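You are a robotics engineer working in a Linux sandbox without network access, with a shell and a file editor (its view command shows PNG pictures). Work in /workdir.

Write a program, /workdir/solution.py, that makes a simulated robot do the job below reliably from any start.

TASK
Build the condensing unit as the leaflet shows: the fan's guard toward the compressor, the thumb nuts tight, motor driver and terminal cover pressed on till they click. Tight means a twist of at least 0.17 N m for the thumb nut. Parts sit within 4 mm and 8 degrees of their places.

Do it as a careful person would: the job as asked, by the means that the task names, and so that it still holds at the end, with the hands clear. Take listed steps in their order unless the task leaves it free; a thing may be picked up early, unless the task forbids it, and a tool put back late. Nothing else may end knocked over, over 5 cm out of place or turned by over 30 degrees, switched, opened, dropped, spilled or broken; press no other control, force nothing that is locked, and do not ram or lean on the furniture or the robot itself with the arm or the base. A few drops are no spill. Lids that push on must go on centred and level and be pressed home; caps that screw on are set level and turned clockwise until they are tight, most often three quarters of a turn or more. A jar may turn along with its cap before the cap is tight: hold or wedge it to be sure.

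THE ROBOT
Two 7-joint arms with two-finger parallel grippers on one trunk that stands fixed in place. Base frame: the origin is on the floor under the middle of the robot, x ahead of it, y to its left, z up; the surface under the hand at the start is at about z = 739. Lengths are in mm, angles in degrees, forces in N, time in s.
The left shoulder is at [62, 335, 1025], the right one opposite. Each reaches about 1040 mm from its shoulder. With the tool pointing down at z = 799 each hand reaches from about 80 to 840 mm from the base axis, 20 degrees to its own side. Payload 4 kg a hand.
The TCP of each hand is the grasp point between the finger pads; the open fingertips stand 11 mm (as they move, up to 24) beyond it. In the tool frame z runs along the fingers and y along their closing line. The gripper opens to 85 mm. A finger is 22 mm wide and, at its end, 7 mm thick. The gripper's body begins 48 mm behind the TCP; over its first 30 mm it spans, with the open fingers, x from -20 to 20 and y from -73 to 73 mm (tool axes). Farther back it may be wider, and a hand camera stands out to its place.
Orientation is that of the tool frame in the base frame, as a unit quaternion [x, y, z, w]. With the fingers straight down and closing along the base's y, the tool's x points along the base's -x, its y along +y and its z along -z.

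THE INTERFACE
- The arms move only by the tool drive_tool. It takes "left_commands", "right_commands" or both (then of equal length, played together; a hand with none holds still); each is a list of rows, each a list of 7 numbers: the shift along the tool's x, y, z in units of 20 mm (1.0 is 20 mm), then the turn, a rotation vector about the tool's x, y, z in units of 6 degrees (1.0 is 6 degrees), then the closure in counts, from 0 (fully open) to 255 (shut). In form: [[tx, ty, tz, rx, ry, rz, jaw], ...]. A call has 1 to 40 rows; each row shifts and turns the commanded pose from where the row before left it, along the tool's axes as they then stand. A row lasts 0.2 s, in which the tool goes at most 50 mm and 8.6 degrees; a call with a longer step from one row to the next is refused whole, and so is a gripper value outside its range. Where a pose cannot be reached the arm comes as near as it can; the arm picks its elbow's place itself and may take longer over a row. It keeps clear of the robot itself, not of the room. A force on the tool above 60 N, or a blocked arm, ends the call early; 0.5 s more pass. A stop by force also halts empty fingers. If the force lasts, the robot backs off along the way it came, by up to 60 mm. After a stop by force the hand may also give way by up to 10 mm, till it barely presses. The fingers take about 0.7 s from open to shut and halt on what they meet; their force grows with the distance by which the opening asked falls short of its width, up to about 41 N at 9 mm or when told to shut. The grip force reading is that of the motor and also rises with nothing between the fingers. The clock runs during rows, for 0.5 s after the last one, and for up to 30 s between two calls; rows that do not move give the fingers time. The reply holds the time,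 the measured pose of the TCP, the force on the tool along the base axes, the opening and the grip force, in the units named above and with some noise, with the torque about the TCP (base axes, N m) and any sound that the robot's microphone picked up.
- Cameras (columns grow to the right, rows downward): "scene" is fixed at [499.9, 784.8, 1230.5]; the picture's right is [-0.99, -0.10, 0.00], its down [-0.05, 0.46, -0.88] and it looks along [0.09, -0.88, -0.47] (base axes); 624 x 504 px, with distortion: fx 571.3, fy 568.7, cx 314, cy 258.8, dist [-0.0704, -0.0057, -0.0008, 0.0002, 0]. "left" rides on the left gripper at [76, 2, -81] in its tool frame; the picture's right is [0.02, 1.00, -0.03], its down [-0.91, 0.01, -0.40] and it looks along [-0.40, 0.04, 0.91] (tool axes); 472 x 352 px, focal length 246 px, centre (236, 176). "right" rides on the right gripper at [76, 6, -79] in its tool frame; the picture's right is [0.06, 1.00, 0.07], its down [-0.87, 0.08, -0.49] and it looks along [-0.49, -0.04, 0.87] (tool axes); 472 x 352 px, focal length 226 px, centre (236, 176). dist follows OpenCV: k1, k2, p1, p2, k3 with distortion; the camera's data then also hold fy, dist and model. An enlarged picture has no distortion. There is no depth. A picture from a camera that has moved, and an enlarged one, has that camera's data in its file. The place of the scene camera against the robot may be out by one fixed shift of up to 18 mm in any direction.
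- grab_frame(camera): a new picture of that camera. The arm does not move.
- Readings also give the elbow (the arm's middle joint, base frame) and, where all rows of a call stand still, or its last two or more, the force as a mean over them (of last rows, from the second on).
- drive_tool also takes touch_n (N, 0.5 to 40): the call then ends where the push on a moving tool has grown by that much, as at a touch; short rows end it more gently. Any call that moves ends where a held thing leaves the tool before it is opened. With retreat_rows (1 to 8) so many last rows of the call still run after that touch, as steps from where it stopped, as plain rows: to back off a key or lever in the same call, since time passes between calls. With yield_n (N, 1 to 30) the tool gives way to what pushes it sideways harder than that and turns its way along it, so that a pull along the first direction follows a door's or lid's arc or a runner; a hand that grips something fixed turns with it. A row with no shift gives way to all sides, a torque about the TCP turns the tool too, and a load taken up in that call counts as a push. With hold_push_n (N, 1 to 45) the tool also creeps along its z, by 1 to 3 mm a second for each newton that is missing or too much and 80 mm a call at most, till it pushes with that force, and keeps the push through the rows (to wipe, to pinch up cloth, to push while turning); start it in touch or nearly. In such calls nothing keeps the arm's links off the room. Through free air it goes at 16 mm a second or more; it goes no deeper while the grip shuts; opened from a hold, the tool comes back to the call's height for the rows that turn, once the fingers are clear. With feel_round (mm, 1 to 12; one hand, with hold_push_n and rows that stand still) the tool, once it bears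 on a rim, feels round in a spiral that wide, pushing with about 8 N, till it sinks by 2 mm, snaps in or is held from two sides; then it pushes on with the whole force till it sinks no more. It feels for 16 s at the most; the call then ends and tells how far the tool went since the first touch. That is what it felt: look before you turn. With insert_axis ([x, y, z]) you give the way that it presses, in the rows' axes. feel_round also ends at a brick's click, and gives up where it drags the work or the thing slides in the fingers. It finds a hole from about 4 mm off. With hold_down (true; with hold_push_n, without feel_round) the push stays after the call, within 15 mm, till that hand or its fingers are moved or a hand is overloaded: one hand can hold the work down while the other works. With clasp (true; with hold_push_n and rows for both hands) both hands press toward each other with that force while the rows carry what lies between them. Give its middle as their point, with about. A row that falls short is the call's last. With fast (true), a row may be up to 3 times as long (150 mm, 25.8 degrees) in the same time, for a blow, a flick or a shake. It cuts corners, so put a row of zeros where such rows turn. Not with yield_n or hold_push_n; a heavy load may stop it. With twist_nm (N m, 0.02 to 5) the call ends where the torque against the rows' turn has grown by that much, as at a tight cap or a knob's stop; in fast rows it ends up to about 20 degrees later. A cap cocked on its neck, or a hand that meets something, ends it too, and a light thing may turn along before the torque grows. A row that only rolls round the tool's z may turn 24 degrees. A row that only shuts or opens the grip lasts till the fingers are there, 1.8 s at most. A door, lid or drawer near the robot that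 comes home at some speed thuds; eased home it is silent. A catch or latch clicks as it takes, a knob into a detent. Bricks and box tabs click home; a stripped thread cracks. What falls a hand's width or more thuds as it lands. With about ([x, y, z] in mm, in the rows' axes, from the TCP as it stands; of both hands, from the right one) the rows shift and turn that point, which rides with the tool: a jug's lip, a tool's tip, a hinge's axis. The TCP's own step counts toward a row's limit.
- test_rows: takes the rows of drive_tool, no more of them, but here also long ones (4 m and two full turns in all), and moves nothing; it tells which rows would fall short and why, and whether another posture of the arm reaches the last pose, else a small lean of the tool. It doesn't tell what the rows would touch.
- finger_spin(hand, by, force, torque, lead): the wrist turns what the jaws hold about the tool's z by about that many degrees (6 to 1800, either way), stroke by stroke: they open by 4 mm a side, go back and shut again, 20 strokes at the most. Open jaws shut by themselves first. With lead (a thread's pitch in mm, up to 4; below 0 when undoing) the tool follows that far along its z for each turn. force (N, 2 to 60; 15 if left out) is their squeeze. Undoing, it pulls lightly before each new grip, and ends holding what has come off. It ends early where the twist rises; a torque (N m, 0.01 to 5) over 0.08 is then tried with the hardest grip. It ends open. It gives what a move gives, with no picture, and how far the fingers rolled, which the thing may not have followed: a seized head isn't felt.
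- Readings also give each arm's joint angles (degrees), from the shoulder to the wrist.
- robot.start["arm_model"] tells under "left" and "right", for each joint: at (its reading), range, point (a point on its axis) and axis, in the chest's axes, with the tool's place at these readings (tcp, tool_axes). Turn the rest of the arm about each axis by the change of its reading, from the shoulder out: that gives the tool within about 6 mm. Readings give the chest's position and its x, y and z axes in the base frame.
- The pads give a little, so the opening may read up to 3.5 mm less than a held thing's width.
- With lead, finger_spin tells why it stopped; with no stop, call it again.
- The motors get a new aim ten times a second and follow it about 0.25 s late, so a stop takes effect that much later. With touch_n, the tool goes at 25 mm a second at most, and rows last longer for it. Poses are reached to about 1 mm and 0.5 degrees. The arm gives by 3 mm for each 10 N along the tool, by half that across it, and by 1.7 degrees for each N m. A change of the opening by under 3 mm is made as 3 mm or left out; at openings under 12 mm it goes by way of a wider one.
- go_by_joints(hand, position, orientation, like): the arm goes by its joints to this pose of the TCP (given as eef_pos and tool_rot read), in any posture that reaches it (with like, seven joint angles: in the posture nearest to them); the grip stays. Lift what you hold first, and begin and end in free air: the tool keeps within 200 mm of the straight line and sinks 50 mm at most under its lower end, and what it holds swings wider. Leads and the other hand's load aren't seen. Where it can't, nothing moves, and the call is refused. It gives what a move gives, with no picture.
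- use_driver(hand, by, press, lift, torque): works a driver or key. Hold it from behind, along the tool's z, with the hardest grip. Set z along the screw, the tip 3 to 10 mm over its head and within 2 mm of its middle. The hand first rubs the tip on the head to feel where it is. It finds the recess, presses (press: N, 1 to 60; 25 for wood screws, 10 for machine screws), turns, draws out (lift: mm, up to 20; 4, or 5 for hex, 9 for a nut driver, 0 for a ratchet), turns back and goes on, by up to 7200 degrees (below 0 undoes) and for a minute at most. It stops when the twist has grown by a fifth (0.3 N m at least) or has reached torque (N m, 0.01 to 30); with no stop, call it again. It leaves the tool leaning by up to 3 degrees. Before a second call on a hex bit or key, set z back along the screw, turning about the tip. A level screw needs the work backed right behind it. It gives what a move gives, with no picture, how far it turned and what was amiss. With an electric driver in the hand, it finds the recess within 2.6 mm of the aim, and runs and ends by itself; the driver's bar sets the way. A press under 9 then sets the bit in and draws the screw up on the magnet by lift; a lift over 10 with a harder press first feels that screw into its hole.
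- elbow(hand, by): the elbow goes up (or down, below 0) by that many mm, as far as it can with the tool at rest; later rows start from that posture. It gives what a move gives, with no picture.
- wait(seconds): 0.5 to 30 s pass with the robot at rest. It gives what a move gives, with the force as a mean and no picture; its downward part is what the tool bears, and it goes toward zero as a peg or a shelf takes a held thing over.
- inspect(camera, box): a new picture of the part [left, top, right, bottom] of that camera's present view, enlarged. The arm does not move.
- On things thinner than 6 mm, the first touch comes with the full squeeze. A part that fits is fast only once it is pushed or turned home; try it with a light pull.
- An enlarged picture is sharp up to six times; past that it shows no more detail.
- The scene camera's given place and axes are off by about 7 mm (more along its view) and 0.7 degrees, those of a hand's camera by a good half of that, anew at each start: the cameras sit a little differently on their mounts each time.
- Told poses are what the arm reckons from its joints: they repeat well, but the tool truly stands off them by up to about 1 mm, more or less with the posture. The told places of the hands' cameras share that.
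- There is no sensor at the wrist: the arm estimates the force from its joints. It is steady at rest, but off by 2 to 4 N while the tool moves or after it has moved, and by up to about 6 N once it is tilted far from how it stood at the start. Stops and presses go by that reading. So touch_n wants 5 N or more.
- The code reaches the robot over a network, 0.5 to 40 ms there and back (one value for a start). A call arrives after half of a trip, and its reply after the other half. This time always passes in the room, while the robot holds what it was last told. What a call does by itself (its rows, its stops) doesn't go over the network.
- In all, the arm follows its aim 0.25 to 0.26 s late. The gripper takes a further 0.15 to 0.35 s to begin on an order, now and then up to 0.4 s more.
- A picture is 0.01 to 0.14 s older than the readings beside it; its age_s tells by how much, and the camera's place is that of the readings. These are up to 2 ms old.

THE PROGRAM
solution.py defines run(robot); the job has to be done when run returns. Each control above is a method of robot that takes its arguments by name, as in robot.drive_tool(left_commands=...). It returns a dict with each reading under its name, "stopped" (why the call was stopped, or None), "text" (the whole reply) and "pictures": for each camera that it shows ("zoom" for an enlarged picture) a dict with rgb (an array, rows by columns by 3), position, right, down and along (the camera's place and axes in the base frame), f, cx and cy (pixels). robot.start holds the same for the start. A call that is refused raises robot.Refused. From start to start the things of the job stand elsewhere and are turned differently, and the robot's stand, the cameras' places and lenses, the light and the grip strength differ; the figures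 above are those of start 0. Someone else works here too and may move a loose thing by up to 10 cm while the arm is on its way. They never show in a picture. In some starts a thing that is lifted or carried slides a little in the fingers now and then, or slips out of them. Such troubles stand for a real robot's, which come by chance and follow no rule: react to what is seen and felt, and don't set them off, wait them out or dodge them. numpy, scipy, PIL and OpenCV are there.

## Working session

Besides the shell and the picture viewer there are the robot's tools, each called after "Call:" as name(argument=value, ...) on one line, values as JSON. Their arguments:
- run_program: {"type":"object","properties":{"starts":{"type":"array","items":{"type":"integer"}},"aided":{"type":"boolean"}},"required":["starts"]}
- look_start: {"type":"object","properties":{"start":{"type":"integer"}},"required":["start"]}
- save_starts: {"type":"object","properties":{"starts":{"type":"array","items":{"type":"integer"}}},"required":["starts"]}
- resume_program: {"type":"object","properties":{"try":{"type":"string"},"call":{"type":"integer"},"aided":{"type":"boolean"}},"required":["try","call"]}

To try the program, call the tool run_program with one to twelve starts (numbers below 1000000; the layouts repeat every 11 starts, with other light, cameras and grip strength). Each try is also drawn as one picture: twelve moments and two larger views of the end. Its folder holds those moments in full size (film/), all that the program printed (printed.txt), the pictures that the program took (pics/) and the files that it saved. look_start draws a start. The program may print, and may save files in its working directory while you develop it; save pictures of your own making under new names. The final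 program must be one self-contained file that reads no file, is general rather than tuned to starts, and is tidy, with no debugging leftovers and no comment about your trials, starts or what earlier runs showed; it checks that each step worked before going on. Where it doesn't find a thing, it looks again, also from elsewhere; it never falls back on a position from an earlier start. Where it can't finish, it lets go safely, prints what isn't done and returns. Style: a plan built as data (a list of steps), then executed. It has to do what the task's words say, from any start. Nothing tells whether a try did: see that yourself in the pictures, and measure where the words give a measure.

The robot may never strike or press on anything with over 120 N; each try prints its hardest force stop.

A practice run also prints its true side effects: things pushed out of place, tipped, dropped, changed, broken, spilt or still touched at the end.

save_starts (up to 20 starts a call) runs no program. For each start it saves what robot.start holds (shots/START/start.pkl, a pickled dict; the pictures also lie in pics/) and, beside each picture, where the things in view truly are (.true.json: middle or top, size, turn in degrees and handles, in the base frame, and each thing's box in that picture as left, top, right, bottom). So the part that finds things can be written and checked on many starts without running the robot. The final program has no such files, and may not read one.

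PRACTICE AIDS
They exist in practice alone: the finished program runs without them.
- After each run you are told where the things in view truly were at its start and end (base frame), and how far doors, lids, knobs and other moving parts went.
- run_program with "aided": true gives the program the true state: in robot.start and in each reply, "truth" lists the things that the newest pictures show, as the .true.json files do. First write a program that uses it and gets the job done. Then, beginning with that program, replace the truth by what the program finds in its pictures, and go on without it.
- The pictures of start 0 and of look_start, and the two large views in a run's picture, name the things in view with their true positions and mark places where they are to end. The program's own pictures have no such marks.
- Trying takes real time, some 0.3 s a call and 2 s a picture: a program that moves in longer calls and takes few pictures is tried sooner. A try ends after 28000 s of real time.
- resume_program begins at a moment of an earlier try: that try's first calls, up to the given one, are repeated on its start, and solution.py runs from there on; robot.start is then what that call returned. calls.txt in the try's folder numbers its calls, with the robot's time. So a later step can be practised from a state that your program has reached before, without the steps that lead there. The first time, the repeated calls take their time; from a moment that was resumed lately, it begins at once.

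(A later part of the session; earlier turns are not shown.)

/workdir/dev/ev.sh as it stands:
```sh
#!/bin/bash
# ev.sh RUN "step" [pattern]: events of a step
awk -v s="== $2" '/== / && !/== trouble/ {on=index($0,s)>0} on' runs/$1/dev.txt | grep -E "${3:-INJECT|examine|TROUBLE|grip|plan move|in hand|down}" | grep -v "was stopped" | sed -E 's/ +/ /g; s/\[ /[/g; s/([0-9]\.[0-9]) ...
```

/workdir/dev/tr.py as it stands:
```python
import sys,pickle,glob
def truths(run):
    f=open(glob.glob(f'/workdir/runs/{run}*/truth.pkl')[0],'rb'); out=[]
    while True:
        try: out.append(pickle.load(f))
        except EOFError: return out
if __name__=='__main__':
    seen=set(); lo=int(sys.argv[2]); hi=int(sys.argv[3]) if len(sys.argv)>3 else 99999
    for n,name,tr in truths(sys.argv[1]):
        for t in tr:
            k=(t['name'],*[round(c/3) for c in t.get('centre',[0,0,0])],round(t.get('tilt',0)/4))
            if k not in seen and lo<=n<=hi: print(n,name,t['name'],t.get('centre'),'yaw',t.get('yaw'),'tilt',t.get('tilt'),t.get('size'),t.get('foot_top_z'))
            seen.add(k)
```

```bash
cd /workdir && cat src/37_colour.py src/30_view.py | grep -v '# DEV$'; cat dev/ex_test.py dev/snaps.py
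```

```text
# ---------------------------------------------------------------- searching by colour

TINTS = {"black": 0, "white": 1, "grey": 1, "red": 2, "blue": 3, "yellow": 4, "copper": 4, "wood": 5}


def ramp(values, low, high):
    return np.clip((values - low) / (high - low), 0, 1)


def covered(view, solids, colours=tuple(TINTS)):
    """The pixels that lie on or beside the solids' faces of these colours."""
    mask = np.zeros(view.rgb.shape[:2], np.uint8)
    for mesh, frame in solids:
        for quad in view.project(carry(frame, mesh.quads[np.isin(mesh.colours, colours)])):
            cv2.fillConvexPoly(mask, np.rint(quad).astype(np.int32), 1)
    return cv2.dilate(mask, np.ones((5, 5), np.uint8)) > 0


def tints(view, level):
    """How well each pixel fits each of the TINTS, judged against the wood of the bench; last, whether it counts."""
    rgb = cv2.GaussianBlur(view.rgb, (0, 0), 0.6)
    hue, saturation, value = cv2.split(cv2.cvtColor(rgb / 255, cv2.COLOR_RGB2HSV))
    free = ~covered(view, view.covers)
    chroma = saturation * value * (free & (hue < 75) & (saturation > 0.2) & (value > 0.35))
    wood = chroma > 0.5 * np.percentile(chroma, 95)
    light, depth = (np.median(x[wood]) for x in (value, saturation)) if wood.mean() > 0.02 else (0.8, 0.4)
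    black = ramp(value / light, 0.7, 0.5) * ramp(saturation * value / (depth * light), 0.5, 0.3)
    white = ramp(saturation / depth, 0.7, 0.45) * ramp(value / light, 0.5, 0.8)
    red = ramp(np.abs(wrap(hue)), 22, 14) * ramp(saturation, 0.5, 0.65) * (1 - black)
    blue = ramp(np.abs(hue - 225), 45, 30) * ramp(saturation, 0.15, 0.35)
    window = int(60 * view.f / (view.eye[2] - level)) | 1
    ratios = np.log((rgb + 20) / (cv2.medianBlur(view.rgb.astype(np.uint8), min(window, 99)) + 20.0))
    odd = ramp(np.maximum(np.ptp(ratios, axis=2), ratios.mean(2)), 0.1, 0.25) * (1 - np.maximum(black, blue))
    wood = ramp(saturation / depth, 0.35, 0.6) * (1 - np.max([black, red, blue], 0))
    return (np.dstack([black, white, red, blue, odd, wood * (1 - 0.4 * odd), free]) * free[..., None]).astype("f4")


class ColourMap:
    """The colours that several views show in layers over the bench, without the things that are known."""
    CELL, LAYER, RIM = 5.0, 10.0, 48

    def __init__(self, views, level, low, high):
        self.views, self.level, self.low = views, level, np.asarray(low, float)
        self.x, self.y = np.meshgrid(*(np.arange(a, b, self.CELL) for a, b in zip(low, high)), indexing="ij")
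        self.maps = [tints(view, level) for view in views]
        self.layers = {}
        self.trim()

    def trim(self):
        """Drops the pixels that lie off the bench, which is the outline of the wide patches of wood."""
        wood = (self.mean(TINTS["wood"], np.zeros((1, 3))) > 0.5).astype(np.uint8)
        _, patches, stats, _ = cv2.connectedComponentsWithStats(cv2.erode(wood, np.ones((7, 7), np.uint8)))
        areas = np.r_[0, stats[1:, cv2.CC_STAT_AREA]]
        if areas.any():
            outline = cv2.convexHull(cv2.findNonZero((areas > areas.max() / 8)[patches].astype(np.uint8)))
            top = cv2.fillConvexPoly(np.zeros_like(wood), outline, 1)
            for view, maps in zip(self.views, self.maps):
                points = view.on_level(np.dstack(np.meshgrid(*map(np.arange, view.size))), self.level)
                cells = (points[..., 1::-1] - self.low[::-1]) / self.CELL
                maps *= cv2.remap(top, cells.astype("f4"), None, cv2.INTER_NEAREST)[..., None]
        self.layers = {}

    def near(self, places, radius):
        """The cells that lie near any of the places."""
        return np.any([np.hypot(self.x - x, self.y - y) < radius for x, y, _ in places], axis=0)

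    def blank(self, solids):
        """Lets the solids' own colours count as bare bench, though their white may be a part's too."""
        for view, maps in zip(self.views, self.maps):
            known = covered(view, solids)
            white = maps[known, TINTS["white"]]
            maps[known, TINTS["yellow"]] *= 1 - white
            for colour, tint in TINTS.items():
                maps[covered(view, solids, [colour]), tint] = 0
            maps[known, 5] = 0.8 * (maps[known, 6] - maps[known, :5].max(1))
            maps[known, TINTS["white"]] = np.maximum(maps[known, TINTS["white"]], 0.4 * white)
        self.layers = {}

    def layer(self, k):
        """Each tint as a mean over the views; wood, which shows that a place is empty, as their most."""
        if k not in self.layers:
            points = np.dstack([self.x, self.y, np.full_like(self.x, self.level + k * self.LAYER)])
            sums, wood = 0, 0
            for view, maps in zip(self.views, self.maps):
                seen = cv2.remap(maps, view.project(points).astype("f4"), None, cv2.INTER_LINEAR)
                sums = sums + seen * unit(view.eye - points)[..., 2:].astype("f4") ** 3
                wood = np.maximum(wood, seen[..., 5])
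            shares = np.dstack([sums[..., :5] / (sums[..., 6:] + 0.02), wood]).transpose(2, 0, 1)
            self.layers[k] = np.pad(shares, [(0, 0), (self.RIM, self.RIM), (self.RIM, self.RIM)])
        return self.layers[k]

    def mean(self, tint, points):
        """For each cell, the mean of a tint over points that are given from that cell."""
        rows, columns = self.x.shape
        cells = np.rint(points / (self.CELL, self.CELL, self.LAYER)).astype(int) + (self.RIM, self.RIM, 0)
        return sum(self.layer(k)[tint, i:i + rows, j:j + columns] for i, j, k in cells) / len(cells)

    @staticmethod
    def probes(mesh, stance):
        """What a part shows from above, as (tint, points, weight); last the wood round it."""
        points, faces = mesh.scatter(1500)
        eyes = carry(inv(stance), [(0, 0, 500), (250, 0, 500), (-250, 0, 500), (0, 250, 500), (0, -250, 500)])
        weights = sum(np.maximum(mesh.normals[faces] @ unit(eye), 0) * ~mesh.hides(eye, points) for eye in eyes)
        points, colours = carry(stance, points), np.array([TINTS[name] for name in mesh.colours[faces]])
        probes, steps = [], (np.arange(24) + 0.5) / 24
        for tint in set(colours[weights > 0]):
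            shares = np.cumsum(weights * (colours == tint)) / weights.sum()
            probes.append((tint, points[np.searchsorted(shares, steps * shares[-1])], shares[-1] ** 0.7))
        wider = (points[:, None, :2] + lathe([(9, 0)], "", sides=8)[0][0, :, :2]).reshape(-1, 2)
        hull = cv2.convexHull(wider.astype("f4"))[:, 0]
        hull = np.r_[hull, hull[:1]]
        along = np.r_[0, np.cumsum(np.linalg.norm(np.diff(hull, axis=0), axis=1))]
        rim = [np.interp(steps * along[-1], along, column) for column in hull.T]
        return probes + [(TINTS["wood"], np.c_[rim[0], rim[1], np.full(24, points[:, 2].mean())], 1.5)]

    def candidates(self, kind, stances, count, odds=1.0):
        """Gives the frames in which a part's colours fit best, one by one; the odds weigh the cells."""
        frames, best, choice = [], np.zeros(self.x.shape), np.zeros(self.x.shape, int)
        for stance in stances:
            probes = self.probes(kind.mesh, stance)
            radius = np.linalg.norm(probes[-1][1][:, :2], axis=1).max()
            for yaw in np.arange(0, kind.period_in(stance) or 1, np.clip(900 // radius, 6, 30)):
                score = np.prod([(0.1 + 0.9 * self.mean(tint, carry(pose(yaw=yaw), points))) ** np.float32(weight)
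                                 for tint, points, weight in probes], axis=0)
                choice[score > best], best = len(frames), np.maximum(best, score)
                frames.append(pose(yaw=yaw) @ stance)
        for _ in range(count):
            cell = np.unravel_index((best * odds).argmax(), best.shape)
            place = self.x[cell], self.y[cell], self.level
            best[self.near([place], max(norm(kind.mesh.high - kind.mesh.low) / 7, 20))] = 0
            yield pose(place) @ frames[choice[cell]]


# ---------------------------------------------------------------- pictures

class View:
    """A picture, its camera's frame, and the (mesh, frame) pairs that rode in front of that camera."""

    def __init__(self, picture, correction=np.eye(4), covers=()):
        frame = pose(picture["position"])
        axes = np.array([picture["right"], picture["down"], picture["along"]]).T
        frame[:3, :3] = Rotation.from_matrix(axes).as_matrix()
        self.frame = frame @ correction
        self.f = picture["f"]
        self.centre = np.array([picture["cx"], picture["cy"]]) - 0.5
        self.rgb = np.asarray(picture["rgb"], np.float32)
        self.size = np.array(self.rgb.shape[1::-1])
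        self.covers = list(covers)
        self.maps = {}

    @property
    def eye(self):
        return self.frame[:3, 3]

    def depth(self, points):
        return np.maximum((points - self.eye) @ self.frame[:3, 2], 1.0)

    def project(self, points):
        local = (points - self.eye) @ self.frame[:3, :3]
        return self.centre + self.f * local[..., :2] / np.maximum(local[..., 2:], 1.0)

    def rays(self, pixels):
        flat = (np.asarray(pixels, float) - self.centre) / self.f
        return flat @ self.frame[:3, :2].T + self.frame[:3, 2]

    def on_level(self, pixels, z):
        rays = self.rays(pixels)
        return self.eye + rays * (z - self.eye[2]) / np.minimum(rays[..., 2:], -1e-3)

    def brightness(self, points):
        pixels = self.project(points)[None].astype(np.float32)
        return cv2.remap(self.rgb, pixels, None, cv2.INTER_LINEAR)[0].mean(1)

    def holds(self, pixels, border=3):
        return ((pixels >= border) & (pixels <= self.size - 1 - border)).all(-1)

    def shows(self, points, solids):
        shown = self.holds(self.project(points))
        for mesh, frame in [*solids, *self.covers]:
            back = inv(frame)
            shown[shown] = ~mesh.hides(carry(back, self.eye), carry(back, points[shown]))
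        return shown

    def trace(self, mesh, frame, others=(), spacing=5.0):
        """The visible edge points of a mesh: own coordinates, normals in the picture, and weights.

        The silhouette weighs more than the creases, and edges that crowd together in the picture share their weight.
        """
        zoom = self.f / self.depth(carry(frame, mesh.middle))
        step = max(spacing / zoom, 0.4)
        edges, share, rim = mesh.outline(carry(inv(frame), self.eye), step)
        start, end = mesh.edges[edges].transpose(1, 0, 2)
        local = start + (end - start) * share[:, None]
        points = carry(frame, local)
        pixels = self.project(points)
        way = self.project(carry(frame, local + 0.1 * unit(end - start))) - pixels
        keep = self.shows(points, [(mesh, frame), *others])
        keep &= np.linalg.norm(way, axis=1) > 0.02 * self.f / self.depth(points)
        _, cells, counts = np.unique(pixels[keep] // 16 @ (1, 1000), return_inverse=True, return_counts=True)
        weights = np.where(rim[keep], 1, 0.45) / np.maximum(counts[cells] * step * zoom / 21, 1)
        return local[keep], unit(way[keep])[:, ::-1] * [1, -1], weights

    def steps(self, pixels, normals, reach):
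        """The colour steps along each normal: their offsets (px) and heights, 0 where there is none."""
        offsets = np.arange(-reach - 2, reach + 3)
        line = pixels[:, None] + offsets[:, None] * normals[:, None]
        aside = normals[:, None, ::-1] * [1, -1]
        profile = sum(cv2.remap(self.rgb, (line + k * aside).astype(np.float32), None, cv2.INTER_LINEAR,
                                borderMode=cv2.BORDER_REPLICATE) for k in (-2, -1, 0, 1, 2)) / 5
        slope = np.linalg.norm(profile[:, 2:] - profile[:, :-2], axis=2)
        before, here, after = slope[:, :-2], slope[:, 1:-1], slope[:, 2:]
        peak = (here >= before) & (here > after)
        shift = 0.5 * (before - after) / np.minimum(before - 2 * here + after, -1e-6)
        return offsets[2:-2] + shift * peak, here * peak / (40 + profile[:, 2:-2].mean(2)) * 140

    def match(self, points, normals, doubt):
        """Pairs edge points with steps about `doubt` mm away: planes through the eye, and their weights."""
        pixels = self.project(points)
        spread = np.maximum(doubt * self.f / self.depth(points), 1.0)[:, None]
        offsets, heights = self.steps(pixels, normals, int(min(2.5 * spread.max(), 60)) + 1)
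        trust = np.maximum(heights - 7, 0) / (heights + 25)
        best = np.arange(len(points)), (trust * np.exp(-0.5 * (offsets / spread) ** 2)).argmax(1)
        found = pixels + offsets[best][:, None] * normals
        planes = unit(np.cross(self.rays(found), self.rays(found + normals[:, ::-1] * [1, -1])))
        return planes, trust[best]

    def edge_map(self, blur):
        """For eight directions, how clear an edge lies within about `blur` px of each pixel."""
        blur = int(np.clip(round(blur), 1, 12))
        if blur not in self.maps:
            smooth = cv2.GaussianBlur(self.rgb, (0, 0), 0.8)
            gx, gy = (cv2.Sobel(smooth, -1, *d) / 4 for d in ((1, 0), (0, 1)))
            xx, yy, xy = (gx * gx).sum(2), (gy * gy).sum(2), (gx * gy).sum(2)
            height = np.sqrt(xx + yy) / (40 + smooth.mean(2)) * 140
            trust = np.maximum(height - 6, 0) / (height + 30)
            double = np.arctan2(2 * xy, xx - yy)
            disc = cv2.getStructuringElement(cv2.MORPH_ELLIPSE, (blur | 1, blur | 1))
            layers = [trust * np.maximum(np.cos(double - k * np.float32(np.pi / 4)), 0) ** 3 for k in range(8)]
            layers = np.array([cv2.GaussianBlur(cv2.dilate(layer, disc), (0, 0), blur / 2) for layer in layers])
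            self.maps[blur] = (layers - 0.7 * layers.mean(0)).astype(np.float16)
        return self.maps[blur]
exec(open('/workdir/dev/lib.py').read())
sys.path.insert(0,'/workdir/dev')
from tr import truths
from multiprocessing import Pool
cv2.setNumThreads(1)
def dev(*a): pass
def one(p):
    run=p.split('/')[-3]; n,call=map(int,os.path.basename(p).split('_')[:2])
    D=pickle.load(open(os.path.dirname(p)+f'/{n:03d}.pkl','rb'))
    kind,T,seed_,views,others,tool,gap=load_snap(os.path.dirname(p)+f'/{n:03d}.pkl')
    S=pickle.load(open(sorted(glob.glob(f'/workdir/runs/{run}/states/*.pkl'),key=os.path.getsize)[-1],'rb'))
    b=Bench.__new__(Bench); b.level,b.scale=S[1],S[2]; b.things=[Thing(globals()[k],F) for k,F in D['others']]
    tr=[t for c,_,ts in truths(run) if call-6<=c<=call+12 for t in ts][::1]
    place=carry(seed_,kind.mesh.middle)
    frames=[raised(seed_,-drop) for drop in np.arange(0,min(kind.bottom(seed_)-b.level+6,90),9)]
    t0=time.time()
    share,F,k=choose(b,kind,place,frames,views)
    mine=[t for t in tr if any(t['name'].endswith(r.name) for r in rivals(kind)) and all(norm(t['centre']-x.middle)>9 for x in b.things) and norm((t['centre']-place)[:2])<60]
    t=min(mine,key=lambda t:norm(t['centre']-carry(F,k.mesh.middle)),default=None)
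    if share>0.62:
        tl=min(abs(tilt_of(F@u)-t['tilt']) for u in k.turns) if t else 0
        res='ok' if t and t['name'].endswith(k.name) and norm(t['centre']-carry(F,k.mesh.middle))<(5 if k in SMALL else 14) and tl<12 else 'WRONG'
    else: res='miss' if t and norm((t['centre']-place)[:2])<28 else 'none'
    return res,f"{res} {run} {n} {k.name} {share:.2f} tilt {tilt_of(F):.0f} bot {k.bottom(F)-b.level:.0f} | {t and (t['name'],np.round(t['centre']-carry(F,k.mesh.middle)),t['tilt'],round(norm((t['centre']-place)[:2])))} {time.time()-t0:.0f}s"
if 'choose' not in globals():
    def choose(bench,kind,place,frames,views):
        return max(((*work_out(bench, rival, place, frames, views), rival) for rival in rivals(kind) if lacking(bench, rival)), key=itemgetter(0))
if __name__=='__main__':
    ps=sorted(p for pat in sys.argv[1:] for p in glob.glob(f'/workdir/runs/{pat}'))
    R=Pool(2).map(one,ps,1)
    print(Counter(r[0] for r in R)); print('\n'.join(r[1] for r in R if r[0] in ('WRONG','miss')))
    open('/workdir/dev/ex_last.txt','w').write('\n'.join(r[1] for r in R))
import sys,glob,cv2,numpy as np
run=glob.glob(f'/workdir/runs/{sys.argv[1]}*')[0]
ims=[]
for a in sys.argv[2:]:
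    fs=sorted(glob.glob(f'{run}/snaps/{int(a):03d}_*')) if a.isdigit() else sorted(glob.glob(f'{run}/snaps/*{a}*'))
    for f in fs:
        im=cv2.imread(f); ims+=[im[:,i:i+472] for i in range(0,im.shape[1],472)]
c=min(len(ims),3 if len(ims)<=9 else 4)
while len(ims)%c: ims.append(ims[0]*0)
cv2.imwrite('/workdir/view/s.png',np.vstack([np.hstack(ims[i:i+c]) for i in range(0,len(ims),c)]))
```

```bash
cd /workdir && P="INJECT|TROUBLE|grip |plan move|support 0\.[4-9].*xx|examine.*support 0\.[4-9]|gripped"; for x in "237:set the condenser" "241:set the condenser" "231:set the condenser" "232:set the receiver" "241:set the receiver"; do echo "#### $x"; W=150 dev/ev.sh 041_start${x%%:*} "${x#*:}" "$P" | head -16; done; cat dev/search_test.py
```

```text
#### 237:set the condenser
[895] grip condenser ('left', 0, 24, 24, 0.0, 1.5, 7.3)
[901] gripped -0.0 45.6 [0.4 -0.1 0.2 0.1 -0.1 0.2] [0.7 -1.4 0.3]
[905] INJECTED DROP condenser [715.7 257.4 877.8]
[906] TROUBLE the condenser has slipped
[1036] TROUBLE no condenser was found
[1147] examine condenser [710. 235. 764.2] -> condenser [719.5 242.1 848.1] tilt 0.0 bottom 41.8 support 0.45
[1156] TROUBLE no condenser was found
[1176] examine condenser [855. -600. 764.2] -> condenser [866.7 -533.0 818.4 ] tilt 0.0 bottom 12.0 support 0.47
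[1182] examine condenser [866.7 -533.0 818.4 ] -> condenser [864.4 -543.5 830.0] tilt 5.8 bottom 21.2 support 0.44
[1267] examine condenser [710. 235. 764.2] -> condenser [719.8 242.3 846.7] tilt 0.0 bottom 40.3 support 0.47
[1276] TROUBLE no condenser was found
[1290] examine condenser [860. -600. 764.2] -> condenser [852.6 -574.0 850.3] tilt 8.4 bottom 34.7 support 0.47
[1296] examine condenser [852.6 -574.0 850.3] -> condenser [848.2 -547.7 862.8] tilt 9.2 bottom 46.6 support 0.41
[1328] examine condenser [890. -605. 752.2] -> condenser [905.0 -565.8 815.7] tilt 13.0 bottom 0.0 support 0.46
[1334] examine condenser [905.0 -565.8 815.7] -> condenser [905.2 -552.0 823.3] tilt 13.9 bottom 6.0 support 0.46
[1360] examine condenser [895. -610. 752.2] -> condenser [910.4 -568.1 814.1] tilt 6.6 bottom 0.0 support 0.4
#### 241:set the condenser
[762] grip condenser ('left', 0, 30, 30, 0.0, 2.8, 3.3)
[768] gripped 0.0 43.0 [-0.0 -0.1 0.3 -0.0 0.1 0.0] [0.3 -1.2 -1.9]
[772] INJECTED DROP condenser [744.9 158.8 885.5 ]
[773] TROUBLE the condenser has slipped
[831] examine condenser [725. 155. 752.2] -> condenser [755.5 158.1 820.0] tilt 6.3 bottom 6.3 support 0.58
[837] examine condenser [755.5 158.1 820.0] -> condenser [751.6 154.9 831.0] tilt 0.0 bottom 21.6 support 0.48
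[904] examine condenser [890. -430. 764.2] -> condenser [839.6 -479.2 815.7] tilt 0.0 bottom 6.3 support 0.47
[910] examine condenser [839.6 -479.2 815.7] -> condenser [831.1 -478.4 825.2] tilt 0.0 bottom 15.8 support 0.41
[911] TROUBLE no condenser was found
[932] examine condenser [755. 75. 752.2] -> condenser [725.6 77.1 803.7 ] tilt 99.6 bottom 25.6 support 0.47
[938] examine condenser [725.6 77.1 803.7 ] -> condenser [723.8 100.9 816.7] tilt 113.3 bottom 0.0 support 0.5
[944] examine condenser [735. 125. 752.2] -> condenser [748.9 170.3 827.6 ] tilt 17.0 bottom 0.0 support 0.55
[950] examine condenser [748.9 170.3 827.6 ] -> condenser [750.8 156.9 825.2] tilt 0.0 bottom 15.8 support 0.51
[962] examine condenser [725. 165. 764.2] -> condenser [749.0 172.8 829.1] tilt 14.8 bottom 6.3 support 0.53
[974] examine condenser [725. 240. 809.3] -> condenser [756.0 170.9 832.8] tilt 17.5 bottom 12.7 support 0.54
[980] examine condenser [756.0 170.9 832.8] -> condenser [750.1 157.8 825.2] tilt 0.0 bottom 15.8 support 0.48
#### 231:set the condenser
[887] grip condenser ('left', 0, 24, 24, 0.0, 1.6, 8.2)
[892] gripped -0.1 32.6 [-0.5 0.2 -0.6 -0.1 0.0 0.1 ] [0.9 -1. 2.7]
[896] INJECTED DROP condenser [687.6 160.9 867.7]
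[897] TROUBLE the condenser has slipped
[929] examine condenser [680. 130. 749.2] -> condenser [672.7 129.7 757.2] tilt 93.7 bottom 0.0 support 0.86
[932] plan move 6.9 (array([487.08, -369.45, 749.2]), 90)
[932] grip condenser ('left', 21, 39, 42, 0.0, 3.6, 3.7)
[937] gripped -1.0 18.8 [-0.1 0.6 0.6 -0.3 -0.1 0.1] [-0.1 -1.9 3.3]
[939] TROUBLE the condenser has slipped
[970] examine condenser [635. 40. 761.2] -> condenser [638.0 49.6 768.9] tilt 76.2 bottom 0.0 support 0.85
[974] plan move 5.2 (array([487.08, -369.45, 749.2]), 90)
[974] grip condenser ('left', 21, 56, 42, 0.0, 9.0, 3.7)
[980] gripped -1.0 19.0 [0.1 0.1 -0.4 -0.2 -0.2 -0.1] [-2.1 0.3 2.5]
[981] TROUBLE the condenser has slipped
[996] examine condenser [637.2 49.8 899.3] -> condenser [669.1 40.3 771.5] tilt 67.9 bottom 0.0 support 0.74
[1000] plan move 9.9 None
#### 232:set the receiver
[934] grip receiver ('left', 0, 0, 0, 0.0, 0.2, 0.0)
[939] gripped -0.2 40.4 [-0.2 0.0 0.0 -0.2 -0.1 0.2] [-2.2 -3.1 2.7]
[943] INJECTED DROP receiver [681.7 286.8 876.6]
[944] TROUBLE the receiver has slipped
[958] examine receiver [682.5 249.6 885.7] -> receiver [633.6 303.5 757.8] tilt 87.9 bottom 0.0 support 0.66
[967] plan move 0.4 (array([600. , 320. , 735.6]), 0)
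[967] grip receiver ('left', 0, 22, -66, 0.0, 3.3, 4.2)
[973] gripped 0.0 40.0 [-0.2 0.5 0.0 -0.1 -0.2 -0.2] [-0.7 -2.2 0.5]
[984] TROUBLE the receiver did not stay where it was set down
[1001] examine receiver [600. 320. 800.4] -> receiver [596.4 313.9 838.9 ] tilt 0.0 bottom 38.4 support 0.59
[1007] examine receiver [596.4 313.9 838.9 ] -> receiver [596.3 314.1 838.6] tilt 0.0 bottom 38.1 support 0.62
[1007] grip receiver ('left', 0, 0, 0, 0.0, 0.0, 0.0)
[1012] gripped 0.0 39.8 [-0.4 -0.5 0.4 -0.2 0.1 -0.2] [-0.6 -0.7 2.2]
[1014] TROUBLE the receiver has slipped
[1034] examine receiver [580. 320. 800.4] -> receiver [579.1 320.4 838.5 ] tilt 0.0 bottom 38.0 support 0.57
[1040] examine receiver [579.1 320.4 838.5 ] -> receiver [579.2 320.3 838.5 ] tilt 0.0 bottom 38.0 support 0.58
#### 241:set the receiver
[713] grip receiver ('left', 0, 18, 18, 0.0, 1.7, 1.1)
[718] gripped -0.0 42.5 [0.5 0.6 -0.0 -0.0 0.3 0.1] [0.5 1.8 -2. ]
[722] INJECTED DROP receiver [777.5 157.8 973.0]
[723] TROUBLE the receiver has slipped
[753] examine receiver [840. 225. 773.7] -> receiver [848.7 226.7 774.7] tilt 90.7 bottom 12.7 support 0.89
[756] plan move 2.3 None
[756] TROUBLE the hands can't move the receiver as it lies
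[758] plan move 2.7 None
[758] TROUBLE the hands can't move the receiver as it lies
[760] plan move 2.9 None
[760] TROUBLE the hands can't move the receiver as it lies
exec(open('/workdir/dev/lib.py').read())
import re
dev=lambda *a:None
def load(run):
    d=f'/workdir/runs/{run}'
    calls=sorted(int(os.path.basename(f)[:-4]) for f in glob.glob(d+'/states/*.pkl'))
    b=load_state(run,calls[1])
    true=[(t.kind,t.frame) for t in b.things]
    if os.path.exists(d+'/truth.pkl'):
        f=open(d+'/truth.pkl','rb'); tr=[]
        while True:
            c,_,t=pickle.load(f)
            if c>45: break
            tr.append(t)
        seen={}
        for t in [x for y in tr for x in y if x['name'] in NAMES]: seen[t['name'],tuple(np.round(np.array(t['centre'])/15))]=t
        b2=Bench(FakeRobot(0)); seed(b2,[list(seen.values())])
        for t in b2.things:
            if not any(k is t.kind and norm(F[:2,3]-t.at[:2])<25 for k,F in true) and t.kind is not COMPRESSOR: true.append((t.kind,t.frame))
    L=[l for l in open(d+'/log.txt')]
    fs=sorted(glob.glob(d+'/pics/*_zoom.png'),key=lambda f:int(f.split('/')[-1].split('_')[0]))
    last=max(int(l[1:l.index(']')]) for l in open(d+'/dev.txt') if ' gauge ' in l)
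    panc=[int(l[1:l.index(']')]) for l in open(d+'/dev.txt') if '] pan ' in l]
    k=0; mount={}; pos=None; full={'left':0,'right':0}
    for a in b.arms: a.views=[]
    for l in L:
        n=int(l.split()[0])
        if n>last: break
        if ' drive_tool ' in l: pos=eval(re.search(r'\} [\d.]+ (\[.*?\])',l).group(1))
        if ' inspect ' in l:
            a=b.arms[0 if "'left'" in l else 1]
            if ('[0, 0, 472, 352]' in l and n<panc[0]) or n>panc[-1]:
                j=json.load(open(fs[k][:-3]+'json')); j['rgb']=cv2.imread(fs[k])[:,:,::-1]
                v=View(j)
                if a.name not in mount: mount[a.name]=inv(pointing(pos,45*a.side,38))@v.frame
                a.views.append(View(j,a.correction,[(fingers_mesh(85),v.frame@inv(mount[a.name]))]))
            k+=1
    b.things=[t for t in b.things if t.kind is PAN]
    return b,true
runs=[os.path.basename(r) for p in sys.argv[1:] for r in sorted(glob.glob('/workdir/runs/'+p))]
for run in runs:
    b,true=load(run); false=[]; t0=time.time()
    def glance(bench,kind,frame):
        for k,F in true:
            if k in rivals(kind) and norm((carry(F,k.mesh.middle)-carry(frame,kind.mesh.middle))[:2])<22 and not any(t.frame is F for t in bench.things):
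                bench.add(k,F)
                if k is CONDENSER: [bench.add(k,F) for k,F in true if k is BOARD]
                return True
        false.append((kind.name[:5],*[int(x) for x in frame[:2,3]]))
    search(b,as_laid_out,glance)
    print(run,len(true),'missing',[(k.name,lacking(b,k)) for k in STOCK if lacking(b,k)],'false',false,round(time.time()-t0),flush=True)
```

```bash
cd /workdir && cat > dev/multi.py <<'E'
import sys,glob,cv2,numpy as np
rows=[]
for a in sys.argv[1:]:
    run,call=a.split(':')
    f=sorted(glob.glob(f'/workdir/runs/{run}/snaps/*_{call}_*'))[-1]
    im=cv2.imread(f); rows+=[im[:,i:i+472] for i in range(0,im.shape[1],472)]
while len(rows)%3: rows.append(rows[0]*0)
cv2.imwrite('/workdir/view/s.png',np.vstack([np.hstack(rows[i:i+3]) for i in range(0,len(rows),3)]))
E
python3 dev/multi.py 041_start237:1147 041_start241:944 041_start232:1040 041_start241:753; python3 dev/tr.py 041_start237 904 907; python3 dev/tr.py 041_start241 771 774;  python3 dev/tr.py 041_start232 975 1040 | grep rece
```

```text
904 drive_tool finned condenser [706.0, 224.0, 795.0] yaw -35.0 tilt 90 [22.0, 142.0, 130.0] [774.0, 816.0]
904 drive_tool liquid pipe [653.0, 260.0, 770.0] yaw 176.0 tilt 7 [100.0, 20.0, 44.0] [747.0, 793.0]
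905 drive_tool finned condenser [705.0, 226.0, 781.0] yaw -67.0 tilt 98 [22.0, 142.0, 130.0] [736.0, 826.0]
905 drive_tool liquid pipe [653.0, 266.0, 770.0] yaw 176.0 tilt 13 [100.0, 20.0, 44.0] [746.0, 794.0]
976 drive_tool small receiver [632.0, 291.0, 816.0] yaw 124.0 tilt 146 [40.0, 40.0, 130.0] [747.0, 884.0]
977 drive_tool small receiver [600.0, 317.0, 800.0] yaw 26.0 tilt 177 [40.0, 40.0, 130.0] [733.0, 866.0]
979 drive_tool small receiver [599.0, 316.0, 800.0] yaw 26.0 tilt 178 [40.0, 40.0, 130.0] [734.0, 866.0]
982 drive_tool small receiver [594.0, 311.0, 800.0] yaw 26.0 tilt 177 [40.0, 40.0, 130.0] [734.0, 866.0]
983 drive_tool small receiver [595.0, 312.0, 800.0] yaw 26.0 tilt 179 [40.0, 40.0, 130.0] [734.0, 865.0]
984 inspect small receiver [596.0, 313.0, 800.0] yaw 26.0 tilt 180 [40.0, 40.0, 130.0] [734.0, 865.0]
1013 drive_tool small receiver [596.0, 313.0, 825.0] yaw 26.0 tilt 180 [40.0, 40.0, 130.0] [759.0, 890.0]
1016 drive_tool small receiver [580.0, 319.0, 800.0] yaw 22.0 tilt 180 [40.0, 40.0, 130.0] [734.0, 865.0]
1017 drive_tool small receiver [580.0, 320.0, 800.0] yaw 22.0 tilt 180 [40.0, 40.0, 130.0] [734.0, 865.0]
```

View /workdir/view/s.png

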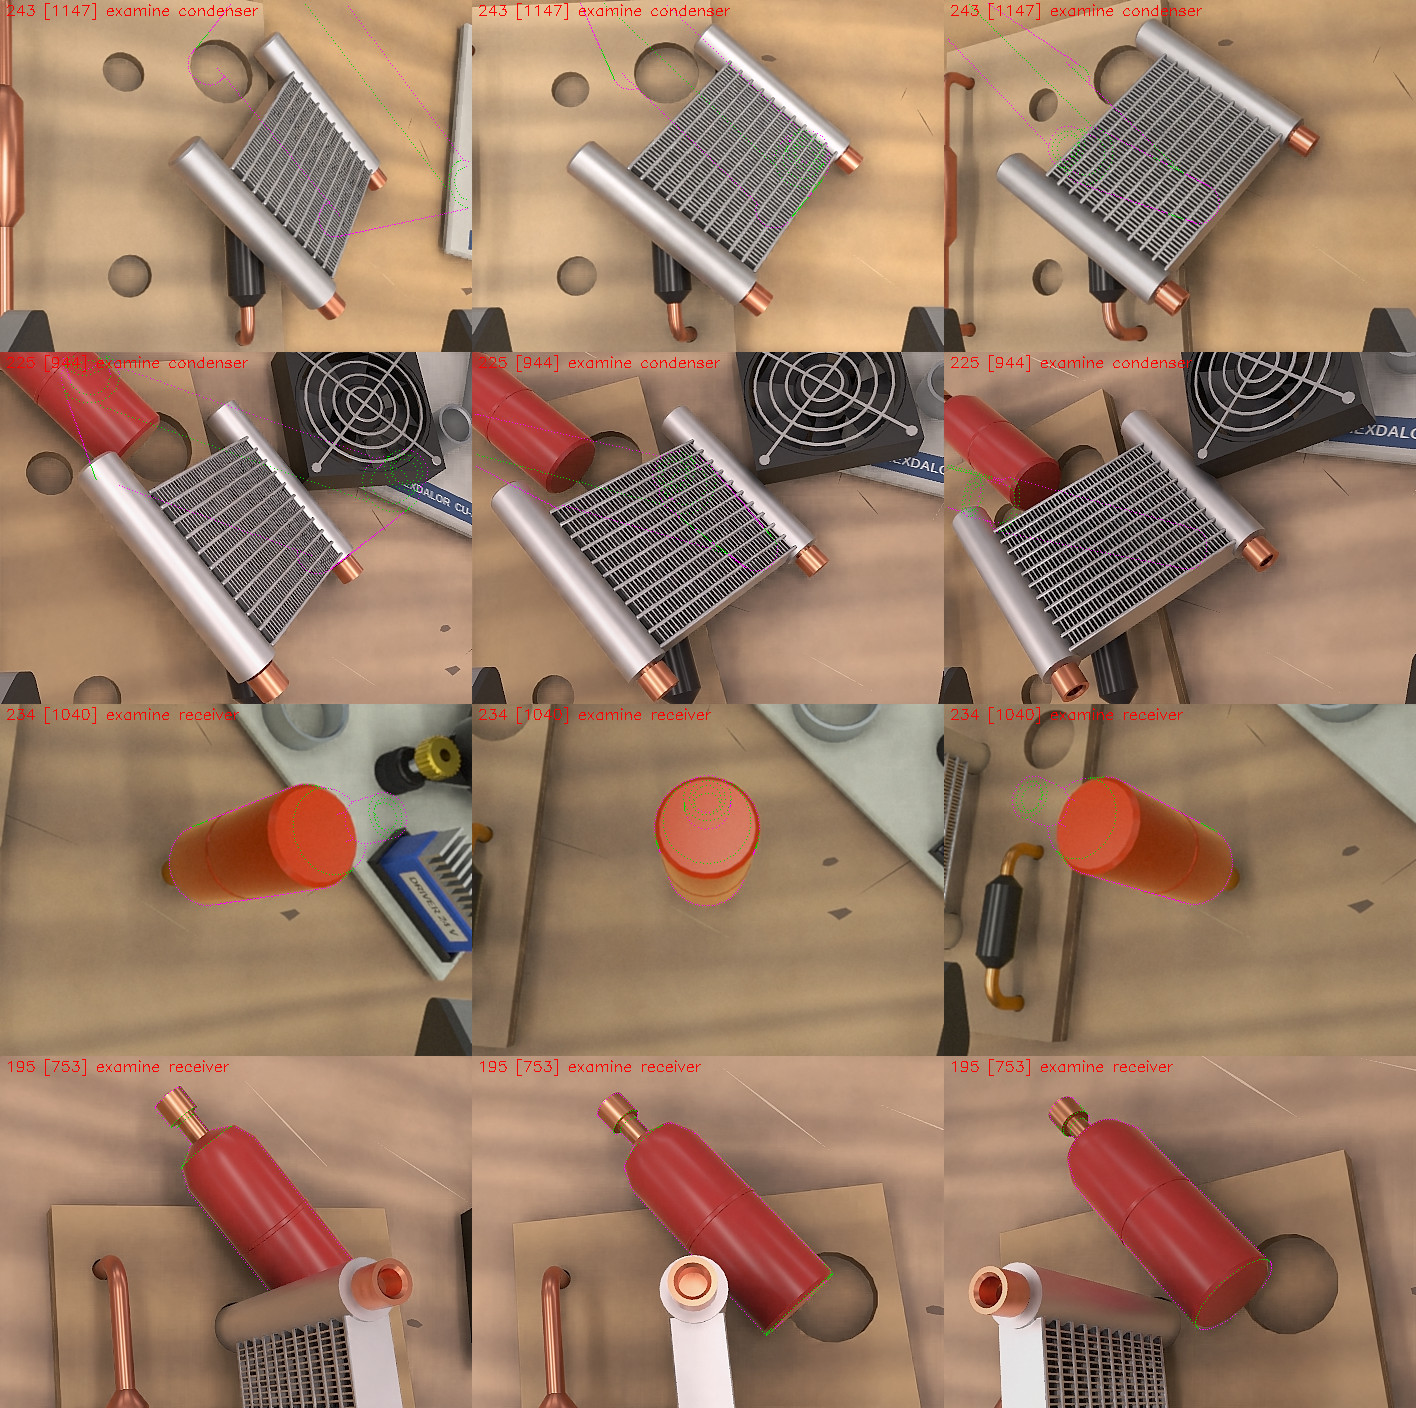

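```bash
cd /workdir && P="INJECT|TROUBLE|grip |plan move|examine.*support 0\.[4-9]|gripped|sight thumb"; for x in "231:set thumb nut 2" "241:set thumb nut 2" "234:set thumb nut 2" "234:set thumb nut 3" "233:set the discharge"; do echo "#### $x"; W=130 dev/ev.sh 041_start${x%%:*} "${x#*:}" "$P" | sed -E 's/ moved \[[^]]*\]//' | tail -n +4 | head -13; done
```

```text
#### 231:set thumb nut 2
[374] INJECTED DROP thumb nut [689.1 -240.6 876.3]
[375] TROUBLE the thumb nut has slipped
[382] sight thumb nut [744.8 -155.1 776.0] 0.6 support 0.86
[388] examine thumb nut [688.7 -240.3 840.1] -> thumb nut [661.1 -249.9 748.8] tilt 53.2 bottom 0.0 support 0.66
[394] examine thumb nut [661.1 -249.9 748.8] -> thumb nut [659.0 -249.8 757.9] tilt 178.7 bottom 11.2 support 0.84
[395] plan move 2.9 (array([656.24, -333.49, 750.0]), 90)
[395] grip thumb nut ('left', 1, -41, 48, 0.0, 4.4, 5.2)
[398] sight thumb nut [654.0 -249.9 767.0] -178.4 support 0.94
[401] gripped -11.9 0.1 [-2.2 -0.2 -2.4 0.2 -0.0 -0.1] [-0.8 -0.6 5.2]
[403] TROUBLE the fingers did not get hold of the thumb nut
[410] sight thumb nut [661.3 -250.4 767.0] -178.3 support 0.61
[412] sight thumb nut [744.7 -155.2 776.0] 0.6 support 0.88
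[412] plan move 9.5 (array([656.24, -333.49, 750.0]), 90)
#### 241:set thumb nut 2
[449] INJECTED DROP thumb nut [453.9 -355.3 776.1]
[450] TROUBLE the thumb nut has slipped
[457] sight thumb nut [762.2 -248.6 782.3] 0.2 support 0.87
[475] examine thumb nut [815. -495. 751.7] -> thumb nut [816.4 -523.6 753.1] tilt 75.3 bottom 0.0 support 0.68
[481] examine thumb nut [816.4 -523.6 753.1] -> thumb nut [815.3 -525.0 753.1] tilt 75.2 bottom 0.0 support 0.62
[484] plan move 4.7 (array([632.67, -444.23, 753.0]), 90)
[484] grip thumb nut ('right', 0, 21, 6, 0.0, 1.5, 0.6)
[486] sight thumb nut [812.7 -526.9 751.5] 37.1 support 0.53
[486] TROUBLE the thumb nut is not where it was
[492] sight thumb nut [807.8 -522.5 750.7] 39.3 support 0.74
[492] plan move 5.2 (array([632.67, -444.23, 753.0]), 90)
[492] grip thumb nut ('right', 0, 16, 0, 0.0, 1.6, 0.1)
[494] sight thumb nut [814.8 -523.1 750.9] 39.4 support 0.53
#### 234:set thumb nut 2
[426] INJECTED DROP thumb nut [672.8 1.7 882.8]
[427] TROUBLE the thumb nut has slipped
[436] sight thumb nut [556.6 -150.4 746.3 ] 0.2 support 0.86
[439] sight thumb nut [727.8 100.8 782.9] 0.2 support 0.86
[464] examine thumb nut [610. -95. 756.0] -> thumb nut [611.8 -96.4 753.9] tilt 178.8 bottom 0.0 support 0.87
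[467] plan move 2.3 (array([623.71, -106.43, 757.2]), 90)
[467] grip thumb nut ('right', 1, -41, 48, 0.0, 2.8, 4.4)
[469] sight thumb nut [609.2 -99.5 763.1] 137.4 support 0.94
[472] gripped -12.3 0.1 [-0.6 -0.8 -1.1 0.6 -0.1 -0.0] [2.5 -0.8 6.3]
[474] TROUBLE the fingers did not get hold of the thumb nut
[481] sight thumb nut [556.6 -150.1 746.3 ] 0.3 support 0.84
[482] sight thumb nut [613.9 -93.4 763.1] 137.4 support 0.49
[488] examine thumb nut [609.3 -99.6 755.7 ] -> thumb nut [614.8 -90.3 754.1] tilt 177.2 bottom 0.0 support 0.89
#### 234:set thumb nut 3
[569] INJECTED DROP thumb nut [615.0 48.5 880.3]
[570] TROUBLE the thumb nut has slipped
[574] sight thumb nut [685.0 11.1 782.9] -0.2 support 0.73
[575] sight thumb nut [727.8 100.8 782.9] 0.1 support 0.81
[581] examine thumb nut [629.6 93.9 846.8] -> thumb nut [645.7 66.7 800.6] tilt 95.4 bottom 42.9 support 0.47
[587] examine thumb nut [645.7 66.7 800.6] -> thumb nut [650.0 41.6 765.0] tilt 178.6 bottom 11.1 support 0.79
[587] plan move 6.6 (array([592.57, -100. , 757.2]), 90)
[587] grip thumb nut ('left', 16, 47, -42, -0.0, 13.5, 3.0)
[589] sight thumb nut [649.4 42.0 773.2 ] -174.3 support 0.9
[592] gripped -1.1 35.6 [0.0 -0.0 -0.4 0.1 0.3 0.1] [-3.6 -2. 0.7]
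[602] sight thumb nut [592.6 -99.3 757.1] -88.8 support 0.86
[602] plan move 7.0 (array([592.57, -100. , 757.2]), 90)
[602] grip thumb nut ('right', 0, 0, 0, 0.0, 0.1, 0.0)
#### 233:set the discharge
[1036] TROUBLE the discharge pipe has slipped
[1042] sight thumb nut [616. -117.0 775.2] -0.7 support 0.85
[1043] sight thumb nut [700.3 -53.7 775.2] -0.2 support 0.73
[1044] sight thumb nut [603.7 -12.6 775.2] 0.2 support 0.78
[1072] examine discharge pipe [670. 265. 757.3] -> discharge pipe [670.8 262.5 756.5] tilt 87.7 bottom 11.7 support 0.81
[1075] plan move 1.4 None
[1075] TROUBLE the hands can't move the discharge pipe as it lies
[1077] plan move 1.4 None
[1077] TROUBLE the hands can't move the discharge pipe as it lies
[1081] sight thumb nut [615.9 -116.9 775.2] -0.6 support 0.8
[1082] sight thumb nut [700.4 -53.4 775.2] -0.2 support 0.71
[1083] sight thumb nut [603.8 -12.3 775.2] 0.4 support 0.8
[1088] plan move 1.5 None
```

```bash
cd /workdir && ls src dev && wc -l src/* solution.py && diff solution.py dev/final_v3.py && echo same
```

```text
dev:
C0.pkl
aim.py
audit.py
ba.pkl
ba.py
base.py
build.sh
cal0.py
cal_018_0.pkl
cal_018_1.pkl
cal_018_10.pkl
cal_018_2.pkl
cal_018_3.pkl
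cal_018_4.pkl
cal_018_5.pkl
cal_018_6.pkl
cal_018_7.pkl
cal_018_8.pkl
cal_018_9.pkl
drop.py
ed.py
ev.sh
ex_last.txt
ex_test.py
final_v1.py
final_v2.py
final_v3.py
h.py
h2.py
handlook.py
held_new.pkl
held_old.pkl
held_test.py
lg.py
lib.py
mosaic.py
multi.py
notight.py
pics.py
plan_test.py
pmodels.py
reset.py
route_test.py
search_test.py
seed.py
sheet.py
slide_test.py
snaps.py
src_v1
st.py
state.py
state11.py
survey.py
t.py
t2.py
t3.py
top.py
tr.py
upto.py
x1.py
x2.py
x3.py
x4.py
x5.py
x_cal.py
y1.py
y2.py
y3.py
y4.py
y5.py
y6.py
y7.py
y8.py

src:
00_head.py
01_dev.py
10_geometry.py
20_models.py
30_view.py
35_fit.py
37_colour.py
40_arm.py
50_bench.py
55_search.py
60_grips.py
70_skills.py
80_plan.py
    24 src/00_head.py
    42 src/01_dev.py
   181 src/10_geometry.py
   224 src/20_models.py
   112 src/30_view.py
   113 src/35_fit.py
   134 src/37_colour.py
   234 src/40_arm.py
   192 src/50_bench.py
   279 src/55_search.py
   115 src/60_grips.py
   469 src/70_skills.py
    94 src/80_plan.py
  2132 solution.py
  4345 total
same
```

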